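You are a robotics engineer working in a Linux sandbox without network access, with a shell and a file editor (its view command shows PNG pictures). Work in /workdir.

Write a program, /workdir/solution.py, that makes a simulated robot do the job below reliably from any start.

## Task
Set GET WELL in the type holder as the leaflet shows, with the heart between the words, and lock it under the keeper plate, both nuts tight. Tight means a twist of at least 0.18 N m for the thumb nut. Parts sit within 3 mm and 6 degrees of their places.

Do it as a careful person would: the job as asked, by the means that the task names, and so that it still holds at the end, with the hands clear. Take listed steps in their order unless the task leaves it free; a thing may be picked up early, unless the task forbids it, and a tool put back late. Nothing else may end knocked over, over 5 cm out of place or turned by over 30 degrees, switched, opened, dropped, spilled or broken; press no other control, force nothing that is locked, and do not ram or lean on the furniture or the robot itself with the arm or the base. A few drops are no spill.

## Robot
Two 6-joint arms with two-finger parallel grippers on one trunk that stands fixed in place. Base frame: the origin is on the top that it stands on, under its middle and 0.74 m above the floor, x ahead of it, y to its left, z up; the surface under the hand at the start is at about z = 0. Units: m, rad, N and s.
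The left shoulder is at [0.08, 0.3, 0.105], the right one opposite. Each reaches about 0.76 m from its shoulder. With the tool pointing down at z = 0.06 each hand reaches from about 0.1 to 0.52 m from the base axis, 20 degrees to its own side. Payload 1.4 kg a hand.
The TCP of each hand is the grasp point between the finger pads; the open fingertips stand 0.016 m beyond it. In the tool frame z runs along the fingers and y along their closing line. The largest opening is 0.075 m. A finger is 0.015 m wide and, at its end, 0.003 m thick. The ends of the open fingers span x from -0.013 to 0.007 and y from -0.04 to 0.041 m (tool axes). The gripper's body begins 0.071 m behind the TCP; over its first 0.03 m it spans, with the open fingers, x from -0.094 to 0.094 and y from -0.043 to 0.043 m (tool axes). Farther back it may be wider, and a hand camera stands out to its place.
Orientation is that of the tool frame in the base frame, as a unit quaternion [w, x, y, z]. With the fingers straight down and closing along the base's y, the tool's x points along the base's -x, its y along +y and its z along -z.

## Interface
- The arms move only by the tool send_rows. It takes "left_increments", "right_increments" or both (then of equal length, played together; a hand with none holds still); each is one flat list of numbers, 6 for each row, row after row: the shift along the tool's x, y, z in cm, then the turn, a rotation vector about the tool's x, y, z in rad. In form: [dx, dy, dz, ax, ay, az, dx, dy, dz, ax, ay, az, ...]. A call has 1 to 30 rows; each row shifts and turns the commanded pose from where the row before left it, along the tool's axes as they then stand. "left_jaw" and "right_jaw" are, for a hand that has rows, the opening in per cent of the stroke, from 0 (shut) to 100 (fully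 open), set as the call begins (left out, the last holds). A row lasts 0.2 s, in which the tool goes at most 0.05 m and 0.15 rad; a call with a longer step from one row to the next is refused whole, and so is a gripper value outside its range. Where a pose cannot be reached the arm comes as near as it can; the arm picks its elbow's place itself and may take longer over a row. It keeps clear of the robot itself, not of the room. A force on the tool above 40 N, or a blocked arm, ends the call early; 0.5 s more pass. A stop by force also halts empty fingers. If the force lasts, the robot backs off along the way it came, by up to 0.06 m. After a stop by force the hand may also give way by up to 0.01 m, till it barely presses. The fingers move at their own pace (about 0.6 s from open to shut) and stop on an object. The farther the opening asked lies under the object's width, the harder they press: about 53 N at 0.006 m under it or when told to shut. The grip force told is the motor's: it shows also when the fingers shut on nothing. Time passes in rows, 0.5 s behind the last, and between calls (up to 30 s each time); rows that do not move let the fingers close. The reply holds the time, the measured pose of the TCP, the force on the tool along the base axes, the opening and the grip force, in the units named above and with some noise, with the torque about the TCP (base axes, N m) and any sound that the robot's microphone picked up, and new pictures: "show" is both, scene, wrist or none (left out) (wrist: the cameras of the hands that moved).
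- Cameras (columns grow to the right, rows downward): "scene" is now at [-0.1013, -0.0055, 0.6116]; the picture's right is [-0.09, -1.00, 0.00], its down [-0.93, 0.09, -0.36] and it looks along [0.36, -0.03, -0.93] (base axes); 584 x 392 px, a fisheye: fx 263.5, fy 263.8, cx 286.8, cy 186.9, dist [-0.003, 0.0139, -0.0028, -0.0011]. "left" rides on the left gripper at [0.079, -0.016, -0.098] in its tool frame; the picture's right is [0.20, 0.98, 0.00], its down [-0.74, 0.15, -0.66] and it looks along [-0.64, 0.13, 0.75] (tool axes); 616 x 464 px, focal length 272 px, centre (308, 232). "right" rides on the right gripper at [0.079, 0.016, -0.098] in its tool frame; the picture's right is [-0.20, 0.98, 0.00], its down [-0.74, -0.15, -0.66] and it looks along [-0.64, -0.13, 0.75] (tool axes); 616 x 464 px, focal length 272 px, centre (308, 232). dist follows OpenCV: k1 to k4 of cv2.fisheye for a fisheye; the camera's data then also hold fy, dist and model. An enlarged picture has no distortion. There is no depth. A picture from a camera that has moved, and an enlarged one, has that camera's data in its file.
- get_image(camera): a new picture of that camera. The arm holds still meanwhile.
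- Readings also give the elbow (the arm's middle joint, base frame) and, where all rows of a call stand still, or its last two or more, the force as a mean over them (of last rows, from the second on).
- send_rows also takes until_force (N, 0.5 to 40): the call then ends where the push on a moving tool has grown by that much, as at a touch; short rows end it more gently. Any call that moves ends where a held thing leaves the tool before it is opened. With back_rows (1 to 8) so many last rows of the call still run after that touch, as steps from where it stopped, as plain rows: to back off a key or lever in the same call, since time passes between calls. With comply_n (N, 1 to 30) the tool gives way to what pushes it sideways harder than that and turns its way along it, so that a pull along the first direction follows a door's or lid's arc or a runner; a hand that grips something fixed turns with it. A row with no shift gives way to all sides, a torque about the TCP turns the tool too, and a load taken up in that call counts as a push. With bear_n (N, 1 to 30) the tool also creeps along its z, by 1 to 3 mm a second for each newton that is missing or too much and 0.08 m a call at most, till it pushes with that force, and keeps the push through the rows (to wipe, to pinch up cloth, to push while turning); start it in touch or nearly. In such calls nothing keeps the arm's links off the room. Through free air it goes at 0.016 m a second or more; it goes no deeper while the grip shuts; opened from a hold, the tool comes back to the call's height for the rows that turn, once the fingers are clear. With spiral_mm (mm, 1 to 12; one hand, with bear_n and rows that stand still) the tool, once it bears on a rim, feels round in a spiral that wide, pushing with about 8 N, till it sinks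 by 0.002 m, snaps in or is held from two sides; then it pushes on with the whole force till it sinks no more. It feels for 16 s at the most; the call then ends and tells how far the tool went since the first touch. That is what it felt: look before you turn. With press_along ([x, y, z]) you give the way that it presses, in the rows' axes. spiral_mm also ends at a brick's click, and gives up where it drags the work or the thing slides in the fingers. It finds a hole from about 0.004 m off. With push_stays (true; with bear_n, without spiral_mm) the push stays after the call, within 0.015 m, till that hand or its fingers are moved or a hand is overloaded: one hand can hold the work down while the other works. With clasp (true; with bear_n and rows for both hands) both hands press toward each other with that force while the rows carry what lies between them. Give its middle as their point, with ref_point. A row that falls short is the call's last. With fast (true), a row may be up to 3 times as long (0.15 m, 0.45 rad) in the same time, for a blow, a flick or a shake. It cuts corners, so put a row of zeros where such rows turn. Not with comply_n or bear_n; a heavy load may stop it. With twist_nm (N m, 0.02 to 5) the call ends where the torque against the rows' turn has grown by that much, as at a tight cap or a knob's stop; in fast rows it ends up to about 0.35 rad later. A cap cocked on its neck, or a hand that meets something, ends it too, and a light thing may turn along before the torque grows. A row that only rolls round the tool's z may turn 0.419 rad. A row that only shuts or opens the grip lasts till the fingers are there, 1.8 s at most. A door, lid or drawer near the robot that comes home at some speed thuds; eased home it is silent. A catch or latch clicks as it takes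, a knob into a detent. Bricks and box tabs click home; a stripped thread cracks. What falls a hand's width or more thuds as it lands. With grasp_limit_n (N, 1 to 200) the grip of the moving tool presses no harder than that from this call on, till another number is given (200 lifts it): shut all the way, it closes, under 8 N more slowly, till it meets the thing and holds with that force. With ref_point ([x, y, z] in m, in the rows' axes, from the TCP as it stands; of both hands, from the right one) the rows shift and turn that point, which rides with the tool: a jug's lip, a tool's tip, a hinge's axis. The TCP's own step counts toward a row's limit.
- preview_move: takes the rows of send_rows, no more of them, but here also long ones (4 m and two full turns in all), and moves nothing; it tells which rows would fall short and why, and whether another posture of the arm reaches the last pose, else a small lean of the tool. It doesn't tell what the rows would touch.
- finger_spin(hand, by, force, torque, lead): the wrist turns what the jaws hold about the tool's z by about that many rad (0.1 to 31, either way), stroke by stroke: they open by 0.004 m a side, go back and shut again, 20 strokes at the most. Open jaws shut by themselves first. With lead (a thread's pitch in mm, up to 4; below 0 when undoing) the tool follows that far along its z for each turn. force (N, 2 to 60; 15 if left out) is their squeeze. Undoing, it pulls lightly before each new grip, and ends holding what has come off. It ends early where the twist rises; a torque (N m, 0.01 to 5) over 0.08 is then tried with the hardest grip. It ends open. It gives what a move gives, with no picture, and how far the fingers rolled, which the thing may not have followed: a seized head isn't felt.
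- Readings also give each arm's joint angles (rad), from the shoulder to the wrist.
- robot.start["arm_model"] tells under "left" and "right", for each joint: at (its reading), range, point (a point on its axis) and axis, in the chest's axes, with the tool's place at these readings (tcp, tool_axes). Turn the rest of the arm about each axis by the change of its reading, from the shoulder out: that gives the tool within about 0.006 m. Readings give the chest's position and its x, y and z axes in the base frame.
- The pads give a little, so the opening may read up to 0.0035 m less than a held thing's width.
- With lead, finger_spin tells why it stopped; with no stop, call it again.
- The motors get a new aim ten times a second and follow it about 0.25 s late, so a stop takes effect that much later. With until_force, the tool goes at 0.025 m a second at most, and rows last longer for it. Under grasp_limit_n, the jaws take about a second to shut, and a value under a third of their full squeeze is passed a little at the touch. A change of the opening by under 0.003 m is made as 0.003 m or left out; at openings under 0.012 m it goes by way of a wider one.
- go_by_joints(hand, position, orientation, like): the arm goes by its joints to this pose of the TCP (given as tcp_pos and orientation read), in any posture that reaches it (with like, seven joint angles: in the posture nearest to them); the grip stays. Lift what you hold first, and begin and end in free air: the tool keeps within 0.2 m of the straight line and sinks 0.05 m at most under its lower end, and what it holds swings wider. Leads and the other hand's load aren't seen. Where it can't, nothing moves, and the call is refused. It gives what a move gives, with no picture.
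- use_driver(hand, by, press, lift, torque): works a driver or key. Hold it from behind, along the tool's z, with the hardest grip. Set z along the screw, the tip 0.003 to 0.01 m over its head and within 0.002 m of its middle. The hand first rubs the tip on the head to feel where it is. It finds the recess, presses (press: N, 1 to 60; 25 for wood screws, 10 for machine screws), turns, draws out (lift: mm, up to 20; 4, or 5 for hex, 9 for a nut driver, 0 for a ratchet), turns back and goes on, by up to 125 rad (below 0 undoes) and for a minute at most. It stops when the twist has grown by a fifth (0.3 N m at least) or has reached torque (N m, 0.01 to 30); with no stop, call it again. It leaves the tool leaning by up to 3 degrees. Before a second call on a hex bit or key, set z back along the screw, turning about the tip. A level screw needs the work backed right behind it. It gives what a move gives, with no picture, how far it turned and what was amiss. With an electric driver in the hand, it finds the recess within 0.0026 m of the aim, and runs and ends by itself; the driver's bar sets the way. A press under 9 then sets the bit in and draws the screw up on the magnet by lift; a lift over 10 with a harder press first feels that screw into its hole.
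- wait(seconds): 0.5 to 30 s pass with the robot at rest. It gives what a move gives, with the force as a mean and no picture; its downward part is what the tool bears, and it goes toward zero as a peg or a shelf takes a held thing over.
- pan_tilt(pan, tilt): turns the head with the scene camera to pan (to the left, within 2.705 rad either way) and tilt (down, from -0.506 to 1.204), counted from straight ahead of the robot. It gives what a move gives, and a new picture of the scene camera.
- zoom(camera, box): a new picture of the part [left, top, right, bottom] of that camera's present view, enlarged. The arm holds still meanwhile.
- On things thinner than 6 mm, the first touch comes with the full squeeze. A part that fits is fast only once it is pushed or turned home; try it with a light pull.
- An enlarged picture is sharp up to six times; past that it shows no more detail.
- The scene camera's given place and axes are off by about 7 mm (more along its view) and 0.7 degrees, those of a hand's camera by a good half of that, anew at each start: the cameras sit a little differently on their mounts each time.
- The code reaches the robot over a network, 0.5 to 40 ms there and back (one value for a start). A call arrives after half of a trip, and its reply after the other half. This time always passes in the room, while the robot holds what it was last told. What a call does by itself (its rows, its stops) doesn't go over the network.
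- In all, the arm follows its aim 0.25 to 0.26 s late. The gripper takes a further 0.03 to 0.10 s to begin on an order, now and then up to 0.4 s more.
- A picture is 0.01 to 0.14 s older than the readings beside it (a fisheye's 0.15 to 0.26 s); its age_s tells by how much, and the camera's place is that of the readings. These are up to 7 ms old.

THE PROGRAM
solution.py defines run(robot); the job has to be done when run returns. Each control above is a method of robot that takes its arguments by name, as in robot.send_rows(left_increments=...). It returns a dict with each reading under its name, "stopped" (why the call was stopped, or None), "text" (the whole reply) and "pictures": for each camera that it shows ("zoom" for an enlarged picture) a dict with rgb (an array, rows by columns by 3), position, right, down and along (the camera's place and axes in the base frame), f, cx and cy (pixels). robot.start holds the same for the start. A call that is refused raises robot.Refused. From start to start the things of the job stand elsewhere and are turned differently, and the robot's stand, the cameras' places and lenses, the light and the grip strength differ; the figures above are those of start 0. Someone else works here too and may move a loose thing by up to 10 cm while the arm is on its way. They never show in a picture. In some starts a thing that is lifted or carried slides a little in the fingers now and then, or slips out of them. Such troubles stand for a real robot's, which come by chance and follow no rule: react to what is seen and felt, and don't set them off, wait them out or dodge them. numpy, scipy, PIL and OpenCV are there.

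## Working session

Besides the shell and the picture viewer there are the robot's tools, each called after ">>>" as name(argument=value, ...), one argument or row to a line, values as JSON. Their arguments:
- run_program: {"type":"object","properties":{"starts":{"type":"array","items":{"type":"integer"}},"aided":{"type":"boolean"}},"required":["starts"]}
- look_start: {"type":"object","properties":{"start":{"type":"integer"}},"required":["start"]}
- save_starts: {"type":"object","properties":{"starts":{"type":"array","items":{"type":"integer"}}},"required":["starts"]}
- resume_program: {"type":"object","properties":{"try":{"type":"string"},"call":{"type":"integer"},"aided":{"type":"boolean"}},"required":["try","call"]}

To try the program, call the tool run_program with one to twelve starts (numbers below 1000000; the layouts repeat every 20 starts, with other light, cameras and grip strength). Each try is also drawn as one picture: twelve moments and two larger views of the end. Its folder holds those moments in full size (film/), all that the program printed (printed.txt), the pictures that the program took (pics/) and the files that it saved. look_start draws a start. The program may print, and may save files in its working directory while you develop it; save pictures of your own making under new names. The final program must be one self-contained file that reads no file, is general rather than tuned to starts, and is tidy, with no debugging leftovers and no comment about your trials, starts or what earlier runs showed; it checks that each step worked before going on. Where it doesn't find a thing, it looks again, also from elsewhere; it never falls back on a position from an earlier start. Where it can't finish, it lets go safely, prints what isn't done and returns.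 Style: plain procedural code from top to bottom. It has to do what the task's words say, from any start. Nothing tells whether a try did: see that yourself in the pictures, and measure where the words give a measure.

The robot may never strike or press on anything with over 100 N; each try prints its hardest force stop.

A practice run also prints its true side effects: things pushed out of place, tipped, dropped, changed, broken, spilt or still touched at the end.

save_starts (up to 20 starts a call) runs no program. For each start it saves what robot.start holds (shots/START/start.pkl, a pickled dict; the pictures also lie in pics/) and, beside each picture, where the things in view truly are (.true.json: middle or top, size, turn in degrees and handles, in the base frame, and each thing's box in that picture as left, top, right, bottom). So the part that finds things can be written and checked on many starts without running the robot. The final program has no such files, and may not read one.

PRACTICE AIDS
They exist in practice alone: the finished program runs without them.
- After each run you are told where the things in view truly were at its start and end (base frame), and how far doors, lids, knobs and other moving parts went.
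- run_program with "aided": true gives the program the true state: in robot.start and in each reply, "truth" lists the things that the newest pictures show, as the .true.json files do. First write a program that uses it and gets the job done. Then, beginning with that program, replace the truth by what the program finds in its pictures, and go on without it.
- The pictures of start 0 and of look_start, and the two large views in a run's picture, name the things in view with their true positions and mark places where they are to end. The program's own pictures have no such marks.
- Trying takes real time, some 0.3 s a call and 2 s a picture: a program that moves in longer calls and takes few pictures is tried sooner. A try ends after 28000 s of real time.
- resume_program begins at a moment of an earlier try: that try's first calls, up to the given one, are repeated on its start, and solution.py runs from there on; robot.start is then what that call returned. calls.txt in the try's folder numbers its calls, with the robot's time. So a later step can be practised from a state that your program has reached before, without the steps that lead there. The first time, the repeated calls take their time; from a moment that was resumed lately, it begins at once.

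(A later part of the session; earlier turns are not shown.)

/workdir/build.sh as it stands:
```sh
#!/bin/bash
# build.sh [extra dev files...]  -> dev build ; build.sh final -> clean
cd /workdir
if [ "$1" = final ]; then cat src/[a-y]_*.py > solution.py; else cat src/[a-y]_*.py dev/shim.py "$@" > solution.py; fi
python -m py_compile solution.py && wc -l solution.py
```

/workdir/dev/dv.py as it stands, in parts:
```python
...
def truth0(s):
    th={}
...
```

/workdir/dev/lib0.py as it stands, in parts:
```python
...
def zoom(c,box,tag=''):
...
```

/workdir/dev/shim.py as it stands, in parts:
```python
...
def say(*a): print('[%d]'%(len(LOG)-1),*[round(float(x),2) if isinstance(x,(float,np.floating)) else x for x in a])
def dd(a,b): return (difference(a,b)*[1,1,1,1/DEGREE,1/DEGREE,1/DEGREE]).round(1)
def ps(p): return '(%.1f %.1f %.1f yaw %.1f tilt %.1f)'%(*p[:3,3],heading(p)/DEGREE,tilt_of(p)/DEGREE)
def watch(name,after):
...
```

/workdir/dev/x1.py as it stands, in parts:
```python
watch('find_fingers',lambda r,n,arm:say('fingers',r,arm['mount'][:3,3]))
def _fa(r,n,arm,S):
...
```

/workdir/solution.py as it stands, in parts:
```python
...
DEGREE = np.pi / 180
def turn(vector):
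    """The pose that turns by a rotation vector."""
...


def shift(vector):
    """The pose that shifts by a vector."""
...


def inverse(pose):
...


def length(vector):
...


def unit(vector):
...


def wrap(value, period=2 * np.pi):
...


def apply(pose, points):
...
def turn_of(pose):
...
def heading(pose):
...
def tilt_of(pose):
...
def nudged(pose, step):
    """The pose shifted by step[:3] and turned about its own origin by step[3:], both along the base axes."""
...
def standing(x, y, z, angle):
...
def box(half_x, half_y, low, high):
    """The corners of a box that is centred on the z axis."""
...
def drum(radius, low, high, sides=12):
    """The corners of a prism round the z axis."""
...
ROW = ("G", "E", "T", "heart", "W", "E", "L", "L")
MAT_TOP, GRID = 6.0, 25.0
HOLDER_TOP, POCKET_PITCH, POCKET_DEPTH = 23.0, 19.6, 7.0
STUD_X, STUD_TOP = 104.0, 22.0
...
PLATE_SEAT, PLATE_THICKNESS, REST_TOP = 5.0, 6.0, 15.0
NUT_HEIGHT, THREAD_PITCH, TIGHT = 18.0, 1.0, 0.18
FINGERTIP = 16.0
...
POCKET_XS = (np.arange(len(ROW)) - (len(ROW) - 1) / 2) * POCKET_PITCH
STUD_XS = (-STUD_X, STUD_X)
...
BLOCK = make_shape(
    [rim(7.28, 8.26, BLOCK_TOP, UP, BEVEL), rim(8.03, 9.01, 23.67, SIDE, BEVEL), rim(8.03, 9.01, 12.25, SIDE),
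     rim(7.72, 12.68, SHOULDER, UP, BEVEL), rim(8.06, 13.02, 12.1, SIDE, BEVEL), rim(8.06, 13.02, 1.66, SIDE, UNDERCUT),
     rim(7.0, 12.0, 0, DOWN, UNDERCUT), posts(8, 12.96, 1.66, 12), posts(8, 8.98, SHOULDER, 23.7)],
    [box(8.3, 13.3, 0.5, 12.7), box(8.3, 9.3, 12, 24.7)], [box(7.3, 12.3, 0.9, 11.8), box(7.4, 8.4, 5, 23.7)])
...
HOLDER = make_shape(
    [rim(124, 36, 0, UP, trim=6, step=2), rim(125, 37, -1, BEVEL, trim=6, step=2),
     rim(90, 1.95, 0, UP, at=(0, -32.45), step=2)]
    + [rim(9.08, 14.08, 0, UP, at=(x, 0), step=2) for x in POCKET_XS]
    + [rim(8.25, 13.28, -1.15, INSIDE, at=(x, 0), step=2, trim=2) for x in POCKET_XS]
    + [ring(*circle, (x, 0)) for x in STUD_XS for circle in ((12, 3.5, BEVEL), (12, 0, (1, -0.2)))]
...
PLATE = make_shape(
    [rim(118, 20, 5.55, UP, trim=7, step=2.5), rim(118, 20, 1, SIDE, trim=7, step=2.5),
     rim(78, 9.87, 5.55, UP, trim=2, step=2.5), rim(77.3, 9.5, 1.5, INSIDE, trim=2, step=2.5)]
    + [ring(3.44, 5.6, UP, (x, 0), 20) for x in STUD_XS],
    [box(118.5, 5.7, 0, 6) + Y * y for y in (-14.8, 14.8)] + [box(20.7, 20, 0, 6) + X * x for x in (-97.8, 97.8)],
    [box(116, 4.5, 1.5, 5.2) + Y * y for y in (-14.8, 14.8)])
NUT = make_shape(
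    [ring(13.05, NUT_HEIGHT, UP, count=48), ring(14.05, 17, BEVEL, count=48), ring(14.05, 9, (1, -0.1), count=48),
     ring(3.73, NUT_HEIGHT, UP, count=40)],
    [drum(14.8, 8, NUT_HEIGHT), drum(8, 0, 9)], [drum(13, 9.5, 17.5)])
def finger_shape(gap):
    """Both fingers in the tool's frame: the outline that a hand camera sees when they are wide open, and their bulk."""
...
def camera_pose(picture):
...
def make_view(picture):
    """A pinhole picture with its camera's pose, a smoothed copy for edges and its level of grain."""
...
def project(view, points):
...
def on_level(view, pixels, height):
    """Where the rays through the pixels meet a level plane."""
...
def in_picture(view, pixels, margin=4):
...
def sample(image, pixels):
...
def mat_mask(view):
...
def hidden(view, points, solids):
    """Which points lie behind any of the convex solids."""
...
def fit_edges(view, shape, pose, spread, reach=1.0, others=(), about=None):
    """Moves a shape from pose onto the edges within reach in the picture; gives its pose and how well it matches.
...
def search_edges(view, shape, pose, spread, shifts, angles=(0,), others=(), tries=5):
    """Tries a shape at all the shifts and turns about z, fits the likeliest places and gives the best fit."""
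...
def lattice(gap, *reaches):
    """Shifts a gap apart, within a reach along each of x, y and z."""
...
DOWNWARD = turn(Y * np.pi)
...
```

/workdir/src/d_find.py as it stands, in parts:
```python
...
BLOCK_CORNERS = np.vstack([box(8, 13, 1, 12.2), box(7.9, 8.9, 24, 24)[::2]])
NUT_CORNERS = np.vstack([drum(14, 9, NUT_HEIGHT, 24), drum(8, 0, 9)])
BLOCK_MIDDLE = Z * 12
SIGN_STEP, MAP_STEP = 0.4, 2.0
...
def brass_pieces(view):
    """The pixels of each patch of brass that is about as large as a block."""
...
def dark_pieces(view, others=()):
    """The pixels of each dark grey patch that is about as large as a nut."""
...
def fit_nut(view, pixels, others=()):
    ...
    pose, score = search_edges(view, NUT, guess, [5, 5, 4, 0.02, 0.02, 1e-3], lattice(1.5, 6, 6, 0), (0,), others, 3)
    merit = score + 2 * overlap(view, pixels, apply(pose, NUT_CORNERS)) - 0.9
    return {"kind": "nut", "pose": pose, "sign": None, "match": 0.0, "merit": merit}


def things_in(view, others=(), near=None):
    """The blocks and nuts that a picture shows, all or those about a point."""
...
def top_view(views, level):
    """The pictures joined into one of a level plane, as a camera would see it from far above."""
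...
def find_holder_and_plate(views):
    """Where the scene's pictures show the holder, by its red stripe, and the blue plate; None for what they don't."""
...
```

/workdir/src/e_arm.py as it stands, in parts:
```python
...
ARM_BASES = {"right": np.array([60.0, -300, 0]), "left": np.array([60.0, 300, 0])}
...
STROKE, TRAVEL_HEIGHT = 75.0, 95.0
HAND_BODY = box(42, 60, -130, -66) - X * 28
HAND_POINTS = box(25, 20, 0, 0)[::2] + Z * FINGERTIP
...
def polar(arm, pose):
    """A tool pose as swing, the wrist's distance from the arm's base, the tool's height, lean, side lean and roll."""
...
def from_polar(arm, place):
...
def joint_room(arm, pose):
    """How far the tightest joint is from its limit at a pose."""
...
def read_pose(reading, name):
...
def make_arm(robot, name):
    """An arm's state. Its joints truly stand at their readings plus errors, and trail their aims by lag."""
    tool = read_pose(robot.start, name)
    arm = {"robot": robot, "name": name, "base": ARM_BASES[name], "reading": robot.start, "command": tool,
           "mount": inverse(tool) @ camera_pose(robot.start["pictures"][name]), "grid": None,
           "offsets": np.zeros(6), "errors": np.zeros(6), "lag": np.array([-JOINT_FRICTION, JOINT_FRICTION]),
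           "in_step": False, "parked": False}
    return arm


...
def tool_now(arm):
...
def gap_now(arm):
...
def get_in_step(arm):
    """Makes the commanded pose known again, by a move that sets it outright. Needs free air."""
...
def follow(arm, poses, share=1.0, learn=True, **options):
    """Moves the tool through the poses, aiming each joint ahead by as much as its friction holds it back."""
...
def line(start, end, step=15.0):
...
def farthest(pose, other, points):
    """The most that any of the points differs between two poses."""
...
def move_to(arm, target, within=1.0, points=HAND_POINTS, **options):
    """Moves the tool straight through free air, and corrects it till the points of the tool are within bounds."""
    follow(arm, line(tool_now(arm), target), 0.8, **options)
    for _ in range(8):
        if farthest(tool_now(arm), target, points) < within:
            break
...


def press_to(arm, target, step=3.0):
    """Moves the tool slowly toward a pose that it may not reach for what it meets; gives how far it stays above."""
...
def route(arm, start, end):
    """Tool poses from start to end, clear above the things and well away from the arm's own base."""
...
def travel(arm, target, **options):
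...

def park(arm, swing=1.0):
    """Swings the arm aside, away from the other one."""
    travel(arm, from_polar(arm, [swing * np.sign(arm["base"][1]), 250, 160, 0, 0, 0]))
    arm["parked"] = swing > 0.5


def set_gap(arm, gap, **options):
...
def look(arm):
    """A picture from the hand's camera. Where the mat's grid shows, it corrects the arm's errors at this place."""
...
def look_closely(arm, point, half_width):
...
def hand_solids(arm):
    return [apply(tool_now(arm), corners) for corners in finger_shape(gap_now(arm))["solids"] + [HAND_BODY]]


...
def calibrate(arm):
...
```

View /tmp/m1.png

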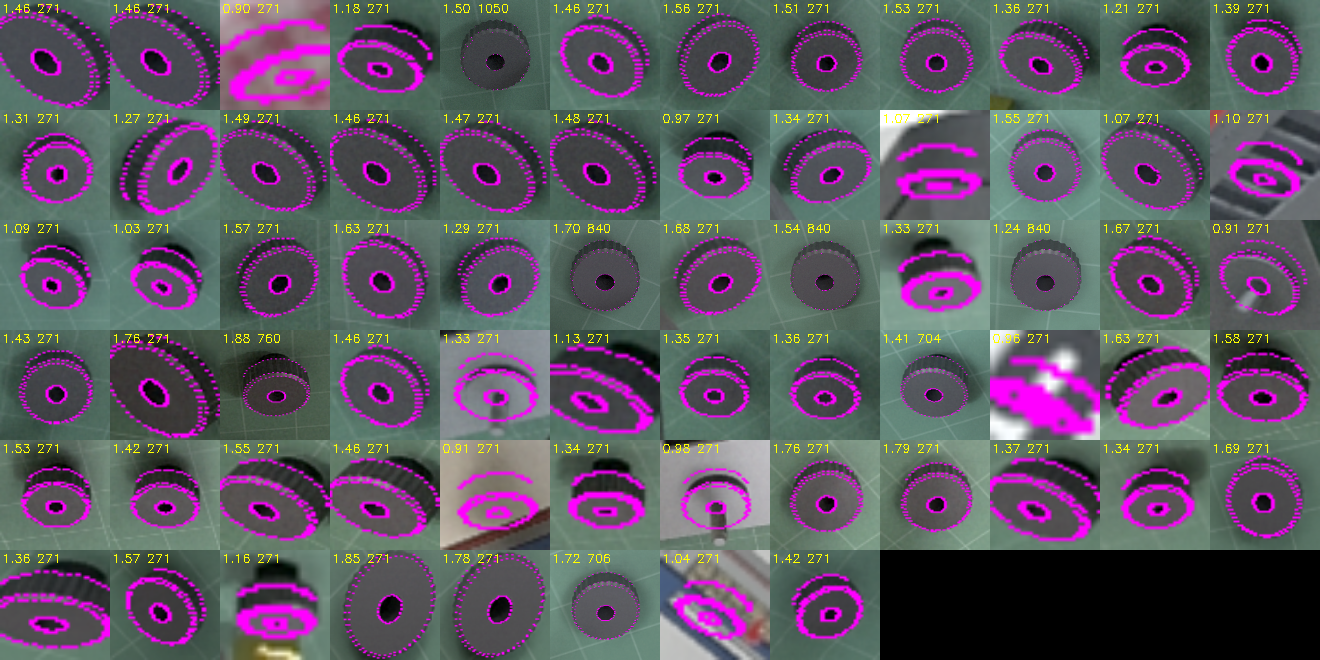

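```bash
cd /workdir; sed -i 's/apply(pose, NUT_CORNERS)) - 0.9/apply(pose, NUT_CORNERS)) - 0.7/' src/d_find.py
python - <<'E'
s=open('/workdir/src/e_arm.py').read()
s=s.replace('''    arm = {"robot": robot,''','''    return {"robot": robot,''').replace('''           "mount": inverse(tool)''','''            "mount": inverse(tool)''').replace('''           "offsets": np.zeros(6), "errors"''','''            "offsets": np.zeros(6), "errors"''').replace('''           "in_step": False, "parked": False}
    return arm
''','''            "in_step": False, "parked": False, "load": None}
''')
s=s.replace("for _ in range(8):\n        if farthest","for _ in range(5):\n        if farthest")
s=s.replace("def park(arm, swing=1.0):","def park(arm):").replace("[swing * np.sign(arm[\"base\"][1]), 250, 160, 0, 0, 0]","[1.2 * np.sign(arm[\"base\"][1]), 250, 160, 0, 0, 0]").replace('arm["parked"] = swing > 0.5','arm["parked"] = True')
s=s.replace('''    return [apply(tool_now(arm), corners) for corners in finger_shape(gap_now(arm))["solids"] + [HAND_BODY]]''','''    return [apply(tool_now(arm), corners) for corners in finger_shape(gap_now(arm))["solids"] + [HAND_BODY]]''')
open('/workdir/src/e_arm.py','w').write(s)
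E
cat > src/f_survey.py <<'E'
# ---------------------------------------------------------------- keeping track of the things

SHAPES = {"block": BLOCK, "nut": NUT, "plate": PLATE, "holder": HOLDER}
MIDDLES = {"block": BLOCK_MIDDLE, "nut": Z * 12, "plate": Z * 3, "holder": Z * 0}
SCAN_PLACES = [("right", (-0.75, 270, 165, 0.3, 0, -0.5)), ("right", (-1.55, 270, 165, 0.3, 0, 0.5)),
               ("right", (0.3, 270, 165, 0.3, 0, 0)), ("right", (-0.35, 340, 170, 0, 0, 0)),
               ("right", (0.9, 320, 170, 0, 0, 0)), ("left", (-0.3, 300, 170, 0.1, 0, 0))]


def middle_of(thing):
    return apply(thing["pose"], MIDDLES[thing["kind"]])


def solids_of(things):
    return [apply(thing["pose"], corners) for thing in things for corners in SHAPES[thing["kind"]]["solids"]]


def loose(world, kind):
    return [thing for thing in world["things"] if thing["kind"] == kind and thing["seat"] is None]


def forget(world, thing):
    world["things"] = [other for other in world["things"] if other is not thing]


def move_holder(world, pose):
    """Notes the holder's pose, and that of all that sits in it."""
    world["holder"]["pose"] = pose
    for thing in world["things"]:
        if thing["seat"] is not None:
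            thing["pose"] = pose @ thing["seat"]


def note(world, found, sure):
    """Adds a block or a nut to the known things, unless a better sighting of it is there; sure means seen from near."""
    found, middle = {**found, "sure": sure, "seat": None}, middle_of(found)
    on_holder = (np.abs(apply(inverse(world["holder"]["pose"]), middle)[:2]) < [135, 42]).all()
    if middle[0] > 570 or (on_holder and found["kind"] == "nut" and not sure):
        return
    for thing in world["things"]:
        if thing["kind"] == found["kind"] and length(middle_of(thing) - middle) < (12 if thing["seat"] is not None else 24):
            if thing["seat"] is None and (sure, found["merit"]) > (thing["sure"], thing["merit"]):
                thing.update(found)
            return
    world["things"].append(found)


def make_way(world, arm=None):
    """Parks every arm but the one that is to work."""
    for other in world["arms"].values():
        if other is not arm and not other["parked"]:
            park(other)


def survey(world):
    """Looks over the whole table with the scene camera, part by part."""
    make_way(world)
    whole = world["robot"].pan_tilt(pan=0.0, tilt=1.1)["pictures"]["scene"]
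    views = []
    for x, y in itertools.product((110, 390), (-560, -330, -100, 110, 300)):
        ray = apply(inverse(camera_pose(whole)), [x, y, 10])
        pixel = np.array([whole["cx"], whole["cy"]]) + whole["f"] * np.arctan2(length(ray[:2]), ray[2]) * unit(ray[:2])
        reply = world["robot"].zoom(camera="scene", box=np.round(np.r_[pixel - 56, pixel + 56]).astype(int).tolist())
        views.append(make_view(reply["pictures"]["zoom"]))
    for kind, pose in find_holder_and_plate(views).items():
        known = [thing for thing in world["things"] if thing["kind"] == kind]
        if pose is not None and not known:
            world["things"].append({"kind": kind, "pose": pose, "sign": None, "match": 0.0, "sure": False, "seat": None})
    holders = loose(world, "holder")
    if not holders:
        raise RuntimeError("the type holder is not to be seen")
    world["holder"] = holders[0]
    for view in views:
        for found in things_in(view):
            note(world, found, False)
    top = top_view(views, MAT_TOP)
    room = cv2.distanceTransform(np.pad(mat_mask(top), 1).astype(np.uint8), cv2.DIST_L2, 5)[1:-1, 1:-1] * MAP_STEP
    world["spots"] = on_level(top, np.argwhere(room[::8, ::8] > 42)[:, ::-1] * 8.0, MAT_TOP)


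def look_about(world, arm):
    """Looks closely at every block or nut in the hand camera's view that isn't known to be there."""
    view, others = look(arm), hand_solids(arm)
    for pixels in brass_pieces(view) + dark_pieces(view, others):
        spot = on_level(view, pixels.mean(0), 17)
        known = [middle_of(thing) for thing in world["things"] if thing["sure"] or thing["match"] > 0.85]
        if length(spot - view["pose"][:3, 3]) < 380 and all(length(spot - middle) > 24 for middle in known):
            for found in things_in(look_closely(arm, spot, 40), others, spot):
                note(world, found, found["merit"] > 1.9)


def scan(world, places):
    """Looks about from above with the hand cameras, where the scene camera may be kept from seeing."""
    for name, place in places:
        arm = world["arms"][name]
        make_way(world, arm)
        travel(arm, from_polar(arm, place))
        look_about(world, arm)


def fit_holder(world, arm, view, reach):
    """Finds the holder in a picture within a reach of where it was; says whether it is there."""
    holder, others = world["holder"], hand_solids(arm)
    others += solids_of([thing for thing in world["things"] if thing["seat"] is not None or thing is arm["load"]])
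    if reach > 5:
        pose, score = search_edges(view, HOLDER, holder["pose"], [20, 20, 1.5, 0.006, 0.006, 0.05],
                                   lattice(2.5, reach, reach, 0), np.arange(-2, 3) * DEGREE, others, 4)
    else:
        pose, score = fit_edges(view, HOLDER, holder["pose"], [3, 3, 1, 0.005, 0.005, 0.02], reach, others)
    if score > 0.4:
        move_holder(world, pose)
    return score > 0.4


def find_holder(world):
    """Finds the holder exactly, from where a hand camera sees the whole of it."""
    for _ in range(3):
        middle = middle_of(world["holder"])
        arm = min(world["arms"].values(), key=lambda arm: length(middle - arm["base"]) + 150 * (arm["name"] == "left"))
        make_way(world, arm)
        swing = np.arctan2(*(middle - arm["base"])[1::-1])
        travel(arm, from_polar(arm, [swing, min(length(middle - arm["base"]) + 55, 380), 150, -0.15, 0, -swing]))
        if fit_holder(world, arm, look(arm), 30):
            world["holder"]["sure"] = True
            return
        forget(world, world["holder"])
        survey(world)
    raise RuntimeError("the type holder is not where the scene camera shows it")


E
cat > src/g_plan.py <<'E'
# ---------------------------------------------------------------- choosing grips and places

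MOST_LEAN, HOVER, PLAY = 35 * DEGREE, 45.0, 7.0
ALIKE = {"block": [np.eye(4)], "plate": [np.eye(4), turn(Z * np.pi)],
         "nut": [turn(Z * angle) for angle in np.arange(0, 360, 30) * DEGREE]}
CORNERS = {"block": BLOCK_CORNERS, "nut": NUT_CORNERS, "plate": box(118, 20, 0, PLATE_THICKNESS)}


def make_grip(width, spin, lean, tip, cost, depth=0.0):
    """A way to hold a thing: the tool's pose on it, turned about its z and then leaning about the closing line."""
    tool = shift(tip) @ turn(Z * spin * DEGREE) @ turn(X * np.pi) @ turn(Y * lean * DEGREE) @ shift(Z * (depth - FINGERTIP))
    return {"tool": tool, "width": width, "cost": cost}


# With the first grips a thing can be set in its place; the others serve to lay it ready for those.
SETTING_GRIPS = {
    "block": [make_grip(18, spin, lean, (2.5 * np.cos(spin * DEGREE), 0, 15.3), abs(lean) / 10 + spin / 180)
              for spin in (0, 180) for lean in (0, -12, 12)],
    "plate": [make_grip(40, 0, lean, (ahead, 0, -2.5), abs(lean) / 10 + abs(ahead - 38) / 10)
              for ahead in (38, 0) for lean in (0, -15, 15)],
    "nut": [make_grip(28, 0, 0, (0, 0, 8.5), 0)]}
FETCHING_GRIPS = {
    "block": [make_grip(18, spin, lean, (0, 0, 15 + abs(lean) / 12), 0) for spin in (0, 180) for lean in range(-33, 34, 11)]
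    + [make_grip(26, spin, lean, (0, 0, 8.5), 0.3, 2) for spin in (0, 180) for lean in range(45, 316, 10)]
    + [make_grip(16, spin, lean, (0, 0, 12), 0.1, 3) for spin in (90, 270) for lean in range(0, 360, 11)],
    "plate": [make_grip(40, 0, lean, (0, 0, -2.5), 0) for lean in range(-30, 31, 15)],
    "nut": [make_grip(28, 0, lean, (0, 0, 9), 0) for lean in range(-33, 34, 11)]}


def hand_outline(gap):
    """Points on the fingers, the gripper's body and the camera, in the tool's frame."""
    levels = ((16, -6, 3), (10, -12, 3.5), (4, -17, 5), (-8, -26, 7), (-25, -37, 14), (-50, -50, 28))
    fingers = [(x, side * (gap / 2 + y), z) for z, back, thick in levels for x in np.linspace(back, 6, 5)
               for y in (0, thick) for side in (-1, 1)]
    return np.vstack([fingers, HAND_BODY, box(15, 35, -115, -75) + X * 80])


def clearance(points, things):
    """The least distance of the points from the things."""
    least = np.inf
    for thing in things:
        local = apply(inverse(thing["pose"]), points)
        for corners in SHAPES[thing["kind"]]["solids"]:
            least = min(least, length(local - np.clip(local, corners.min(0), corners.max(0))).min())
    return least


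def hover_over(tool):
    return tool @ shift(-Z * HOVER)


def lean_of(tool):
    return np.pi - tilt_of(tool)


def effort(arm, tool, gap, things):
    """How awkward it is to bring the hand to a pose between the things; infinite where it can't be done."""
    if lean_of(tool) > MOST_LEAN + 0.1:
        return np.inf
    room = min(joint_room(arm, tool), joint_room(arm, hover_over(tool)))
    if room < 0.02:
        return np.inf
    points = apply(tool, hand_outline(gap))
    from_base = length((points - arm["base"])[:, :2]).min()
    from_pole = length(points[:, :2]).min()
    near = [thing for thing in things if length(middle_of(thing) - tool[:3, 3]) < 230]
    free = clearance(np.vstack([points, points - 15 * tool[:3, 2]]), near)
    if free < 1.5 or from_base < 55 or from_pole < 45 or polar(arm, tool)[1] < 110:
        return np.inf
    return (lean_of(tool) ** 2 * 4 + max(0.3 - room, 0) * 5 + max(8 - free, 0) * 0.4
            + max(110 - min(from_base, from_pole), 0) * 0.03)


def besides(world, thing):
    return [other for other in world["things"] if other is not thing]


def picking_effort(world, arm, thing, pose, grip):
    tool, floor = pose @ grip["tool"], apply(pose, CORNERS[thing["kind"]])[:, 2].min()
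    if lean_of(tool) > MOST_LEAN + 0.1 or apply(tool, HAND_POINTS * [0.24, 0.8, 1])[:, 2].min() < floor - 4 * (thing["kind"] == "plate"):
        return np.inf
    return grip["cost"] + effort(arm, tool, grip["width"] + 2 * PLAY, besides(world, thing))


def best_seating(world, arm, kind, seat, on_thing):
    """The least effort to seat a thing that the tool holds so, and the seat turned to suit."""
    ways = [(effort(arm, world["holder"]["pose"] @ seat @ alike @ on_thing, 30, []), seat @ alike) for alike in ALIKE[kind]]
    if kind == "nut":
        ways = [(cost + abs(polar(arm, world["holder"]["pose"] @ way @ on_thing)[5]), way) for cost, way in ways]
    return min(ways, key=lambda way: way[0])


def setting_grips(world, kind, seat):
    """The arms and grips with which a thing can be seated, each with its effort."""
    ways = [(best_seating(world, arm, kind, seat, grip["tool"])[0] + 3 * (name == "left"), arm, grip)
            for name, arm in world["arms"].items() for grip in SETTING_GRIPS[kind]]
    ways = sorted((way for way in ways if way[0] < np.inf), key=lambda way: way[0])
    if not ways:
        raise RuntimeError(f"no hand reaches the place for the {kind}")
    return ways


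def laid_down(kind, held):
    """The pose in which to let go of a thing so that it comes out as upright as may be, the tool heading along x."""
    poses = [DOWNWARD @ turn(Y * lean) @ held for lean in np.linspace(-MOST_LEAN, MOST_LEAN, 29)]
    pose = min(poses, key=tilt_of)
    corners = apply(pose, CORNERS[kind])
    return shift(-np.r_[corners.mean(0)[:2], corners[:, 2].min()]) @ pose


def choose_grip(world, thing, seat):
    """The arm and the tool's pose to pick a thing up with: so that it can be seated at once, or else laid ready."""
    kind, ways = thing["kind"], []
    setting = setting_grips(world, kind, seat) if kind != "block" or thing["sign"] else []
    fetching = [(6 + 3 * (name == "left") + 6 * max(tilt_of(laid_down(kind, inverse(grip["tool"]))) - 0.3, 0), arm, grip)
                for name, arm in world["arms"].items() for grip in FETCHING_GRIPS[kind]]
    for (cost, arm, grip), alike in itertools.product(setting + fetching, ALIKE[kind]):
        cost += picking_effort(world, arm, thing, thing["pose"] @ alike, grip)
        if cost < np.inf:
            away = np.abs(polar(arm, thing["pose"] @ alike @ grip["tool"]) - polar(arm, tool_now(arm)))[3:].sum()
            ways.append((cost + 0.3 * away + arm["parked"], arm, grip, thing["pose"] @ alike))
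    for _, arm, grip, pose in sorted(ways, key=lambda way: way[0])[:25]:
        make_way(world, arm)
        if can_get_to(arm, pose @ grip["tool"]):
            thing["pose"] = pose
            return arm, grip
    raise RuntimeError(f"no hand can take hold of a {kind} where it lies")


def can_get_to(arm, tool):
    return clear_of_itself(arm, route(arm, tool_now(arm), hover_over(tool)) + [tool])


def choose_spot(world, arm, seat):
    """A pose on a free part of the mat to lay the arm's load down in, from where it can best be seated."""
    load = arm["load"]
    kind, others, laid = load["kind"], besides(world, load), laid_down(load["kind"], load["held"])
    setting, ways = setting_grips(world, kind, seat)[:2], []
    bases = [arm["base"], setting[0][1]["base"]]
    spots = sorted(world["spots"], key=lambda spot: max(abs(length(spot - base) - 290) for base in bases)
                   + 0.15 * length(spot - load["pose"][:3, 3]))
    spots = [spot for spot in spots if clearance(spot[None] + Z * 12, others) > 35]
    for spot, angle in itertools.product(spots[:60:3], np.arange(0, 360, 30) * DEGREE):
        pose = standing(*spot, angle) @ laid
        cost = effort(arm, pose @ inverse(load["held"]), load["width"] + 2 * PLAY, others)
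        if cost < np.inf and clearance(apply(pose, CORNERS[kind]), others) > 15:
            if tilt_of(pose) < 0.8:
                cost += min(first + picking_effort(world, setter, load, settled(pose) @ alike, grip)
                            for first, setter, grip in setting for alike in ALIKE[kind][::3 if kind == "nut" else 1])
            ways.append((cost, pose))
    for cost, pose in sorted(ways, key=lambda way: way[0])[:12]:
        if cost < np.inf and can_get_to(arm, pose @ inverse(load["held"])):
            return pose
    raise RuntimeError(f"there is no free spot to lay a {kind} down")


def settled(pose):
    """The upright pose on the mat that a tilted one falls into."""
    pose = nudged(pose, np.r_[0, 0, 0, unit(np.cross(pose[:3, 2], Z)) * tilt_of(pose)])
    return standing(*pose[:2, 3], MAT_TOP, heading(pose))


E
cat > src/h_task.py <<'E'
# ---------------------------------------------------------------- picking up and laying down

PINCH_FRAME = turn(X * np.pi / 2)
LEAST_SCORES = {"block": 0.45, "nut": 0.35, "plate": 0.45}
RIMS = {"block": POCKET_DEPTH, "plate": STUD_TOP - PLATE_SEAT, "nut": STUD_TOP - PLATE_SEAT - PLATE_THICKNESS}


def find_again(world, arm, thing):
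    """Finds a thing exactly from above; says whether it is near where it was taken to be."""
    view, others, kind = look(arm), hand_solids(arm), thing["kind"]
    if kind == "plate":
        pose, score = search_edges(view, PLATE, thing["pose"], [20, 20, 3, 0.03, 0.015, 0.05], lattice(2.5, 25, 25, 0),
                                   np.arange(-3, 4) * DEGREE, others)
        found = [{"kind": kind, "pose": pose}] if score > LEAST_SCORES[kind] else []
    else:
        middle = middle_of(thing)
        found = things_in(look_closely(arm, middle, 32 if thing["sure"] else 48), others, middle)
        found = [other for other in found if other["kind"] == kind and length(middle_of(other) - middle) < 30]
    if found:
        best = min(found, key=lambda other: length(middle_of(other) - middle_of(thing)))
        if kind == "nut":
            best["pose"] = best["pose"] @ turn(Z * (heading(thing["pose"]) - heading(best["pose"])))
        thing.update(best, sure=True)
    return bool(found)


def view_of(arm, thing):
    """A picture from the hand's camera that shows the whole of a thing, as large as may be."""
    return look(arm) if thing["kind"] == "plate" else look_closely(arm, middle_of(thing), 30)


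def fit_load(arm, view):
    """Finds how the load sits between the fingers, where it may have slid and turned about the closing line."""
    load, frame = arm["load"], tool_now(arm) @ PINCH_FRAME
    view = {**view, "pose": inverse(frame) @ view["pose"]}
    others = [apply(inverse(frame), corners) for corners in hand_solids(arm)]
    shape, pose = SHAPES[load["kind"]], inverse(PINCH_FRAME) @ load["held"]
    long = load["kind"] == "plate"
    spread = [2, 2, 0.5, 0.015, 0.015 if load["kind"] != "nut" else 1e-3, 0.05]
    fit = fit_edges(view, shape, pose, spread, 1.5, others)
    if fit[1] < 0.8 * load["score"]:
        angles = np.arange(-6, 7) * (1.5 if long else 5) * DEGREE
        spread = [8, 8, 0.5, 0.015, 0.015, 0.3]
        fit = max(fit, search_edges(view, shape, pose, spread, lattice(1.0, 9, 9, 0), angles, others, 8), key=lambda f: f[1])
    if fit[1] < LEAST_SCORES[load["kind"]]:
        raise RuntimeError(f"the {load['kind']} is not to be seen between the fingers")
    load.update(held=PINCH_FRAME @ fit[0], pose=frame @ fit[0], score=fit[1])


def holds(arm):
    return arm["load"] is not None and abs(gap_now(arm) - arm["load"]["width"] + 1.5) < 4


def carry(arm):
    """Checks that the load is still in the hand, and notes where it is."""
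    if not holds(arm):
        raise RuntimeError(f"the {arm['load']['kind']} has left the fingers")
    arm["load"]["pose"] = tool_now(arm) @ arm["load"]["held"]


def pick_up(world, arm, thing, grip):
    """Takes hold of a thing from the hover above it, and lifts it."""
    move_to(arm, hover_over(thing["pose"] @ grip["tool"]) @ shift(Z * 15), 2.0, gap=grip["width"] + 2 * PLAY)
    for back in (14, 0):
        move_to(arm, thing["pose"] @ grip["tool"] @ shift(-Z * back), 1.5 if back else 1.0)
        spread = [3, 3, 1.5, 0.015, 0.015, 1e-3 if thing["kind"] == "nut" else 0.04]
        pose, score = fit_edges(view_of(arm, thing), SHAPES[thing["kind"]], thing["pose"], spread, 2.5, hand_solids(arm))
        if score < LEAST_SCORES[thing["kind"]]:
            raise RuntimeError(f"the {thing['kind']} is no longer under the hand")
        thing["pose"] = pose
    if farthest(tool_now(arm), thing["pose"] @ grip["tool"], HAND_POINTS[:, None].mean(0)) > 1.5:
        move_to(arm, thing["pose"] @ grip["tool"], 1.0)
    off = inverse(grip["tool"]) @ inverse(thing["pose"]) @ tool_now(arm)
    held = inverse(grip["tool"] @ shift(off[:3, 3] * [1, 0, 1]) @ turn(turn_of(off) * Y))
    set_gap(arm, 0)
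    arm["load"] = thing
    thing.update(held=held, width=grip["width"], grip=grip, score=1.0, misses=0)
    carry(arm)
    follow(arm, line(tool_now(arm), shift(Z * 35) @ tool_now(arm) @ shift(-Z * 5)))
    carry(arm)
    fit_load(arm, view_of(arm, thing))


def let_go(arm):
    """Opens the fingers just clear of the load and draws the hand back."""
    load = arm["load"]
    carry(arm)
    set_gap(arm, load["width"] + 2 * PLAY - 4)
    arm["load"] = None
    follow(arm, line(tool_now(arm), hover_over(tool_now(arm))))


def lay_down(world, arm, seat):
    """Lays the load on a free spot of the mat."""
    load = arm["load"]
    while True:
        pose = choose_spot(world, arm, seat)
        travel(arm, shift(Z * HOVER) @ pose @ inverse(load["held"]))
        carry(arm)
        view = look(arm)
        ground = lattice(4, 24, 24, 0) + np.r_[apply(pose, MIDDLES[load["kind"]])[:2], MAT_TOP]
        ground = ground[~hidden(view, ground, hand_solids(arm) + solids_of([load])) & in_picture(view, project(view, ground))]
        if (sample(mat_mask(view).astype(np.float32), project(view, ground)[None]) < 0.5).sum() <= 0.15 * len(ground):
            break
        world["spots"] = [spot for spot in world["spots"] if length(spot - pose[:3, 3]) > 50]
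    fit_load(arm, view_of(arm, load))
    tool = pose @ inverse(load["held"])
    tool[2, 3] += MAT_TOP - apply(tool @ load["held"], CORNERS[load["kind"]])[:, 2].min()
    move_to(arm, shift(Z * 5) @ tool, 2.0)
    press_to(arm, shift(-Z * 1.5) @ tool)
    let_go(arm)
    load.update(pose=settled(load["pose"]) if tilt_of(load["pose"]) < 0.8 else load["pose"], sure=False)


# ---------------------------------------------------------------- seating a thing in the holder

def well_held(load):
    """Whether the load sits in the fingers nearly as one of the grips for seating has it."""
    if not any(load["grip"] is grip for grip in SETTING_GRIPS[load["kind"]]) or load["misses"] > 2:
        return False
    off = inverse(load["grip"]["tool"]) @ inverse(load["held"]) @ shift(Z * FINGERTIP)
    slid, turned = off[:3, 3] - Z * FINGERTIP, abs(turn_of(off)[1])
    most = {"block": (4.5, 3.5, 0.2), "plate": (12, 2.5, 0.2), "nut": (2.0, 3.0, 0.06)}[load["kind"]]
    return abs(slid[0]) < most[0] and abs(slid[2]) < most[1] and turned < most[2]


def telling_points(kind):
    """The points of a thing that have to meet their places."""
    return {"block": box(8, 13, 0, 0)[::2], "plate": np.outer(STUD_XS, X), "nut": drum(3, 0, 10, 4)}[kind]


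def sight(world, arm, seat, reach):
    """Finds the holder and the load in one picture; gives the way of the load's telling points to their places."""
    load = arm["load"]
    carry(arm)
    before, view = world["holder"]["pose"] @ seat, look(arm)
    carry(arm)
    seen = fit_holder(world, arm, view, reach)
    if seen and load["kind"] != "plate":
        view = look_closely(arm, (before[:3, 3] + Z * RIMS[load["kind"]] + middle_of(load)) / 2, 42)
        seen = fit_holder(world, arm, view, 1.0)
    if not seen or length((world["holder"]["pose"] @ seat - before)[:3, 3]) > 9:
        world["holder"]["sure"] = False
        raise RuntimeError("the type holder is not where it was")
    fit_load(arm, view)
    points = telling_points(load["kind"])
    return apply(world["holder"]["pose"] @ seat, points) - apply(load["pose"], points)


def move_load(world, arm, seat, height, within):
    load = arm["load"]
    move_to(arm, shift(Z * height) @ world["holder"]["pose"] @ seat @ inverse(load["held"]), within,
            apply(load["held"], telling_points(load["kind"])))


def line_up(world, arm, seat):
    """Brings the load just above the rim that it has to pass, steering by the camera."""
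    load = arm["load"]
    rim_height = RIMS[load["kind"]]
    tool = shift(Z * (rim_height + 28)) @ world["holder"]["pose"] @ seat @ inverse(load["held"])
    if farthest(tool_now(arm), tool, HAND_POINTS) > 40:
        travel(arm, tool)
    else:
        move_to(arm, tool, 3.0)
    sight(world, arm, seat, 24)
    move_load(world, arm, seat, rim_height + 10, 1.5)
    sight(world, arm, seat, 2.5)
    for _ in range(5):
        if not well_held(load):
            raise RuntimeError(f"the {load['kind']} has slid in the fingers")
        move_load(world, arm, seat, rim_height + 2.5, 0.7)
        if length(sight(world, arm, seat, 2.0)[:, :2]).max() < 1.1:
            break


def press_home(world, arm, seat):
    """Presses the load down from above its rim; raises unless it goes all the way."""
    load = arm["load"]
    press_to(arm, shift(-Z * 3) @ world["holder"]["pose"] @ seat @ inverse(load["held"]))
    if -sight(world, arm, seat, 2.0)[:, 2].min() > 3.0:
        raise RuntimeError(f"the {load['kind']} does not go home")


def screw_down(world, arm, seat):
    """Lowers a nut on its stud and turns it till it is tight."""
    load, name = arm["load"], arm["name"]
    press_to(arm, shift(Z * (RIMS["nut"] - 4)) @ world["holder"]["pose"] @ seat @ inverse(load["held"]))
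    sight(world, arm, seat, 2.0)
    arm["load"], arm["in_step"] = None, False
    for _ in range(5):
        arm["reading"] = world["robot"].finger_spin(hand=name, by=25.0, force=20, torque=0.3, lead=THREAD_PITCH)
        print(arm["reading"]["text"], arm["reading"]["stopped"])
        look_closely(arm, (world["holder"]["pose"] @ seat)[:3, 3] + Z * 10, 35)
        if "twist" in arm["reading"]["text"]:
            break
    back_off(arm)


def sits_right(world, arm, thing, seat):
    """Looks whether a thing that has been let go sits in its seat."""
    pose = world["holder"]["pose"] @ seat
    others = hand_solids(arm) + solids_of([other for other in world["things"] if other["seat"] is not None])
    view = look(arm)
    fit_holder(world, arm, view, 2.5)
    thing["pose"] = pose = world["holder"]["pose"] @ seat
    view = view if thing["kind"] == "plate" else look_closely(arm, middle_of(thing), 35)
    others += [apply(world["holder"]["pose"], HOLDER["solids"][0])]
    thing["pose"], score = fit_edges(view, SHAPES[thing["kind"]], pose, [1, 1, 3, 0.05, 0.05, 0.02], 1.5, others)
    return score > LEAST_SCORES[thing["kind"]] and farthest(thing["pose"], pose, telling_points(thing["kind"])) < 3


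def set_in(world, arm, seat):
    """Seats the load in the holder and lets go of it."""
    load = arm["load"]
    load["misses"] += 1
    line_up(world, arm, seat)
    if load["kind"] == "nut":
        screw_down(world, arm, seat)
    else:
        press_home(world, arm, seat)
        let_go(arm)
    if not sits_right(world, arm, load, seat):
        raise RuntimeError(f"the {load['kind']} does not sit right")
    load.update(seat=seat, pose=world["holder"]["pose"] @ seat)


# ---------------------------------------------------------------- the job

def back_off(arm):
    """Draws the hand up into free air, and makes its commanded pose known again if it isn't."""
    if not arm["in_step"]:
        arm["command"] = read_pose(arm["reading"], arm["name"])
    tool = tool_now(arm)
    if tool[2, 3] < 80:
        follow(arm, line(tool, shift(Z * 25) @ tool @ shift(-Z * 20)), learn=False)
    if not arm["in_step"]:
        get_in_step(arm)


def recover(world):
    """After a mishap: frees the hands, and looks for a thing that has left the fingers."""
    for arm in world["arms"].values():
        load = arm["load"]
        if load is not None and not holds(arm):
            arm["load"] = None
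            forget(world, load)
            set_gap(arm, load["width"] + 2 * PLAY)
        if not arm["parked"]:
            back_off(arm)


def candidates(world, kind, sign, seat):
    """The loose things that are, or may turn out to be, the wanted one; the likeliest first."""
    place = (world["holder"]["pose"] @ seat)[:3, 3]
    named = [thing for thing in loose(world, kind) if thing["sign"] == sign]
    unclear = [thing for thing in loose(world, kind) if thing["sign"] != sign and (thing["sign"] is None or thing["match"] < 0.85)]
    return (sorted(named, key=lambda thing: length(middle_of(thing) - place) + 500 * (0 < thing["match"] < 0.85))
            + sorted(unclear, key=lambda thing: thing["match"]))


def fetch(world, kind, sign, seat):
    """Finds the wanted thing and picks it up; gives the arm that holds it."""
    searches = [SCAN_PLACES[:2], SCAN_PLACES[2:]]
    for _ in range(16):
        things = candidates(world, kind, sign, seat)
        if not things:
            if not searches:
                break
            survey(world)
            if not candidates(world, kind, sign, seat):
                scan(world, searches.pop(0))
            continue
        thing = things[0]
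        arm, grip = choose_grip(world, thing, seat)
        hover = hover_over(thing["pose"] @ grip["tool"])
        if farthest(tool_now(arm), hover, HAND_POINTS) < 25:
            move_to(arm, hover, 4.0, gap=STROKE)
        else:
            travel(arm, hover, gap=STROKE)
        if not find_again(world, arm, thing):
            forget(world, thing)
            look_about(world, arm)
        elif thing["sign"] == sign or (thing["sign"] is None and tilt_of(thing["pose"]) > 0.8):
            tool = thing["pose"] @ grip["tool"]
            if farthest(hover_over(tool), hover, HAND_POINTS) < 15 and picking_effort(world, arm, thing, thing["pose"], grip) < np.inf:
                pick_up(world, arm, thing, grip)
                return arm
        else:
            thing["match"] = 1.0
    raise LookupError(f"the {kind} is not to be found")


def bring(world, kind, sign, seat):
    """Takes one thing to its seat, by way of a free spot if need be, and tries again after a mishap."""
    trouble = None
    for _ in range(14):
        try:
            if trouble:
                recover(world)
            trouble = None
            if not world["holder"]["sure"]:
                find_holder(world)
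            laden = [arm for arm in world["arms"].values() if arm["load"] is not None]
            arm = laden[0] if laden else fetch(world, kind, sign, seat)
            make_way(world, arm)
            cost, turned = best_seating(world, arm, kind, seat, inverse(arm["load"]["held"]))
            if cost < np.inf and well_held(arm["load"]):
                return set_in(world, arm, turned)
            lay_down(world, arm, seat)
        except (RuntimeError, world["robot"].Refused) as mishap:
            trouble = mishap
            print(f"Trying again, as {mishap}.")
    raise LookupError(trouble or "it takes too many tries")


def steps():
    """What the leaflet asks for, in its order: a name, the kind of thing, its sign and its seat in the holder."""
    blocks = [(f"the {sign} in pocket {k + 1}", "block", sign, shift([x, 0, -POCKET_DEPTH]))
              for k, (sign, x) in enumerate(zip(ROW, POCKET_XS))]
    nuts = [(f"the {side} nut", "nut", None, shift([x, 0, PLATE_SEAT + PLATE_THICKNESS]))
            for side, x in zip(("left", "right"), STUD_XS)]
    return blocks + [("the keeper plate", "plate", None, shift(Z * PLATE_SEAT))] + nuts


def run(robot):
    world = {"robot": robot, "arms": {name: make_arm(robot, name) for name in ARM_BASES}, "things": []}
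    to_do = steps()
    try:
        for arm in world["arms"].values():
            get_in_step(arm)
        for name in ("left", "right"):
            make_way(world, world["arms"][name])
            calibrate(world["arms"][name])
        survey(world)
        scan(world, SCAN_PLACES[:2])
        while to_do:
            bring(world, *to_do[0][1:])
            to_do.pop(0)
        print("GET WELL is set, with the heart between the words, and both nuts are tight.")
    except (LookupError, RuntimeError, robot.Refused) as trouble:
        print(f"Not done: {', '.join(step[0] for step in to_do)}; {trouble}.")
    make_way(world)
E
cat > dev/w1.py <<'E'
def tn(t): return '%s:%s'%(t['kind'],t['sign'])
def _things(w): say('things',['%s %.2f %s%s'%(t['sign'] or t['kind'],t['match'],middle_of(t)[:2].round().astype(int),'!' if t['sure'] else '') for t in w['things'] if t['seat'] is None])
watch('survey',lambda r,n,w:_things(w))
watch('look_about',lambda r,n,w,a:_things(w))
SC=[]
def _sc(name):
    f=globals()[name]
    def g(view,shape,*a,**k):
        r=f(view,shape,*a,**k);SC.append(([n for n in SHAPES if SHAPES[n] is shape]+['?'])[0][0]+'%.2f'%r[1]);return r
    globals()[name]=g
_sc('fit_edges');_sc('search_edges')
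def sc(n=4):
    r=' '.join(SC[-n:]);SC.clear();return r
watch('find_holder',lambda r,n,w:say('holder',ps(w['holder']['pose']),sc(1)))
watch('choose_grip',lambda r,n,w,t,s:say('grip',tn(t),ps(t['pose']),r[0]['name'],'w',r[1]['width'],'set' if any(r[1] is g for g in SETTING_GRIPS[t['kind']]) else 'relay','lean %.0f'%(lean_of(t['pose']@r[1]['tool'])/DEGREE),'previews',n))
watch('find_again',lambda r,n,w,a,t:say(' found',r,tn(t),ps(t['pose']),'m %.2f %.2f'%(t.get('merit',0),t['match']),sc(1)))
def hs(t):
    off=inverse(t['grip']['tool'])@inverse(t['held']);return 'held off %s %s'%(off[:3,3].round(1),(turn_of(off)/DEGREE).round(1))
watch('pick_up',lambda r,n,w,a,t,g:say(' picked',n,'gap %.1f'%gap_now(a),hs(t),sc(30)))
watch('choose_spot',lambda r,n,w,a,s:say(' spot',ps(r)))
watch('lay_down',lambda r,n,w,a,s:say(' laid',n))
def _si(r,n,w,a,s,reach):
    R=w['holder']['pose'][:3,:3];d=r@R
    say('  sight',(d.mean(0) if len(d)>2 else d.ravel()).round(1),'max %.1f'%length(r[:,:2]).max(),hs(a['load']),ps(w['holder']['pose']),sc(3),'F',a['reading'][a['name']+'_force'])
watch('sight',_si)
watch('press_to',lambda r,n,a,t,*x:say('  pressed',n,dd(tool_now(a),t),a['reading'][a['name']+'_force']))
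watch('sits_right',lambda r,n,w,a,t,s:say(' sits',r,dd(inverse(w['holder']['pose'])@t['pose'],s),sc(2)))
watch('recover',lambda r,n,w:say('recovered',sc(6)))
E
python - <<'E'
s=open('/workdir/dev/shim.py').read()
i=s.index("watch('find_fingers'")
s=s[:i]+"""watch('fit_arm',lambda r,n,arm,S:say('calibrated',arm['name'],arm['offsets']*1e3,arm['mount'][:3,3],'grid',ps(arm['grid']),len(S)))
"""
open('/workdir/dev/shim.py','w').write(s)
E
./build.sh dev/w1.py; python -m pyflakes solution.py 2>/dev/null | head
cat > dev/a24.py <<'E'
from dv import *
import time
def fake_world(s):
    st=pickle.load(open(f'/workdir/shots/{s}/start.pkl','rb'))
    class R: start=st
    w={'robot':R,'arms':{n:make_arm(R,n) for n in ARM_BASES},'things':[]}
    for t in truth0(s):
        n=t['name'];c=1e3*np.array(t['centre']);y=(t.get('yaw') or 0)*DEGREE
        if 'block' in n: p=standing(*c[:2],c[2]-12.5,y);k='block';sg=n.split()[-2].upper() if 'letter' in n else 'heart'
        elif 'nut' in n: p=standing(*c[:2],6,y);k='nut';sg=None
        elif n=='keeper plate': p=standing(*c[:2],15,y);k='plate';sg=None
        elif 'holder' in n: p=standing(*c[:2],23,wrap(y+np.pi/2,np.pi)-np.pi/2);k='holder';sg=None
        else: continue
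        if (t.get('tilt') or 0)>80: p=standing(*c[:2],8,y)@turn(Y*np.pi/2)@shift(-Z*12);sg=None
        w['things'].append(dict(kind=k,pose=p,sign=sg,match=1,sure=True,seat=None,merit=2))
    w['holder']=loose(w,'holder')[0];pl=loose(w,'plate')[0]['pose'][:3,3]
    w['spots']=[np.array([x,y,6.]) for x in np.arange(pl[0]-235+42,520,16) for y in np.arange(pl[1]-348,pl[1]+348,16)]
    return w
if __name__=='__main__':
  clear_of_itself=lambda a,p:True
  import dv;dv.clear_of_itself=lambda a,p:True;dv.make_way=lambda w,a=None:None
  for s in range(20):
    w=fake_world(s);out=[];t0=time.time()
    for name,kind,sign,seat in steps():
        c=candidates(w,kind,sign,seat)
        if not c: continue
        t=c[0];o=str(sign or kind)+':'
        try:
            for k in range(4):
                arm,g=choose_grip(w,t,seat);st=any(g is x for x in SETTING_GRIPS[kind]);o+='%s%d/%d'%(arm['name'][0],g['width'],lean_of(t['pose']@g['tool'])/DEGREE)
                if st: break
                arm['load']=t;t.update(held=inverse(g['tool']),width=g['width']);p=choose_spot(w,arm,seat);arm['load']=None;t['pose']=settled(p);t['sign']=sign;o+='>(%d,%d)'%tuple(p[:2,3])
        except RuntimeError as e: o+=' FAIL '+str(e)
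        t['seat']=seat;t['pose']=w['holder']['pose']@seat;out.append(o)
    print(s,' '.join(out),'%.0fs'%(time.time()-t0))
E
cd dev; python a24.py
```

```text
1650 solution.py
0 G:r16/19>(232,-61)r18/0 E:r18/11>(231,-61)r18/0 T:r16/18>(232,-61)r18/0 W:r18/10>(343,-382)r18/0 E:r18/10>(311,-446)r18/0 L:r18/0 L:r18/33>(232,-62)r18/0 plate:r40/0 nut:l28/0 nut:r28/0 6s
1 G:l18/11 E:r16/30>(225,-61)r18/0 T:r16/30>(225,-61)r18/0 W:r18/10>(353,-301)r18/0 E:r18/10>(320,-429)r18/0 L:r18/0 L:r18/22>(353,-349)r18/0 plate:r40/0 nut:l28/0 nut:r28/0 6s
2 G:r18/12 E:l18/0 T:l18/0>(232,-28)r18/0 heart:r18/0>(328,-412)r18/0 W:r18/21>(344,-235)r18/0 E:r16/10>(328,-347)r18/0 L:r18/0 L:l18/11>(231,-27)r18/0 plate:r40/0 nut:l28/0 nut:r28/0 6s
3 G:r18/22>(231,-61)r18/0 E:l18/11 T:l18/11 W:r18/0 E:r18/0 L:r18/0 L:r18/11 plate:r40/0 nut:l28/0 nut:r28/0 2s
4 G:l18/11 E:l18/10>(231,2)r18/0 T:r18/21>(232,-110)r18/0 W:r18/0 E:r18/0 L:r18/32>(231,-141)r18/0 plate:r40/0 nut:l28/0 nut:r28/0 3s
5 G:r18/10>(231,-81)r18/0 E:r18/0 T:r16/30>(232,-82)r18/0 heart:r18/11 W:r18/0 E:r18/0 L:r18/0 L:r18/0 plate:r40/0 nut:r28/21>(232,-65)r28/0 nut:r28/0 4s
6 G:r18/0 E:r18/0 T:r18/0 W:r18/0 L:r18/0 L:r18/21>(231,-49)r18/0 plate:r40/0 nut:r28/21>(232,-49)r28/0 nut:r28/0 3s
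7 G:r18/21>(229,-67)r18/0 E:r18/10>(228,-67)r18/0 T:l18/11 heart:r18/0 W:r18/0 E:r18/0 L:r16/30>(229,-68)r18/0 plate:r40/0 nut:l28/0 nut:r28/0 4s
8 G:r18/22>(248,-62)r18/0 E:r16/8>(311,-445)r18/0 T:r18/0 heart:r26/34>(341,-385)r18/0 W:r18/11 L:r18/0 plate:r40/0 nut:r28/21>(248,-78)r28/0 nut:r28/0 5s
9 G:l18/11 E:r16/30>(215,-49)r18/0 T:l18/0 heart:r18/0 W:r16/18>(343,-273)r18/0 E:r16/0>(343,-369)r18/0 L:r18/0 L:l18/11 plate:r40/0 nut:l28/0 nut:r28/0 5s
10 G:r18/0 E:r18/11 T:r18/11 W:r18/0 E:r18/32>(340,-360)r18/0 L:r18/0 L:r16/30>(308,-153)r18/0 plate:r40/0 nut:l28/0 nut:r28/0 3s
11 G:r18/12 E:r18/0 T:r18/0 heart:r16/0>(232,-530)r18/0 W:r18/0 L:r18/0 L:r16/0>(232,-66)r18/0 plate:r40/0 nut:r28/21>(232,-65)r28/0 nut:r28/0 4s
12 G:r18/11 E:r16/18>(214,-51)r18/0 T:r18/0 heart:r18/0 W:r18/0 E:r18/0 L:r18/0 L:r18/0 plate:r40/0 nut:r28/0 2s
13 G:l18/0 E:l18/11 T:r18/11 heart:r18/0 W:r18/0 L:r16/33>(311,-428)r18/0 L:l18/0>(232,36)r18/0 plate:r40/0 nut:l28/0 nut:r28/0 3s
14 G:l18/11 E:r16/18>(211,-54)r18/0 T:r16/30>(211,-55)r18/0 heart:r18/0 W:r18/0 E:r18/0 L:r18/0 L:r18/0 plate:r40/0 nut:l28/0 nut:r28/0 3s
15 G:r18/10>(213,-95)r18/0 E:r18/12 T:r16/18>(214,-47)r18/0 heart:r18/0 W:r16/18>(358,-288)r18/0 E:r18/0 L:r16/30>(214,-48)r18/0 L:r18/0 plate:r40/0 nut:l28/0 nut:r28/0 5s
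16 G:r18/33>(232,-62)r18/0 E:l18/11 T:r18/11 heart:r18/0 W:r18/0 L:r18/0 L:r18/0 plate:r40/0 nut:l28/0 nut:r28/0 2s
17 G:r18/10>(231,-61)r18/0 E:l18/11 T:r18/11 heart:r16/0>(312,-446)r18/0 W:r18/0 E:r18/32>(343,-398)r18/0 L:r18/0 L:r18/0 plate:r40/0 nut:l28/0 nut:r28/0 4s
18 G:r16/30>(230,-57)r18/0 E:r16/30>(230,-57)r18/0 T:r16/18>(230,-56)r18/0 heart:r16/0>(342,-361)r18/0 W:r18/11>(342,-360)r18/0 L:r18/0 L:l18/11 plate:r40/0 nut:l28/0 nut:r28/0 6s
19 G:r16/30>(232,-62)r18/0 E:l18/11 T:r16/30>(232,-62)r18/0 W:r18/10>(343,-382)r18/0 E:r18/0 L:r18/0 L:l18/10>(231,-61)r18/0 plate:r40/0 nut:l28/0 nut:r28/0 5sTraceback (most recent call last):
  File "<stdin>", line 2, in <module>
ValueError: substring not found
```

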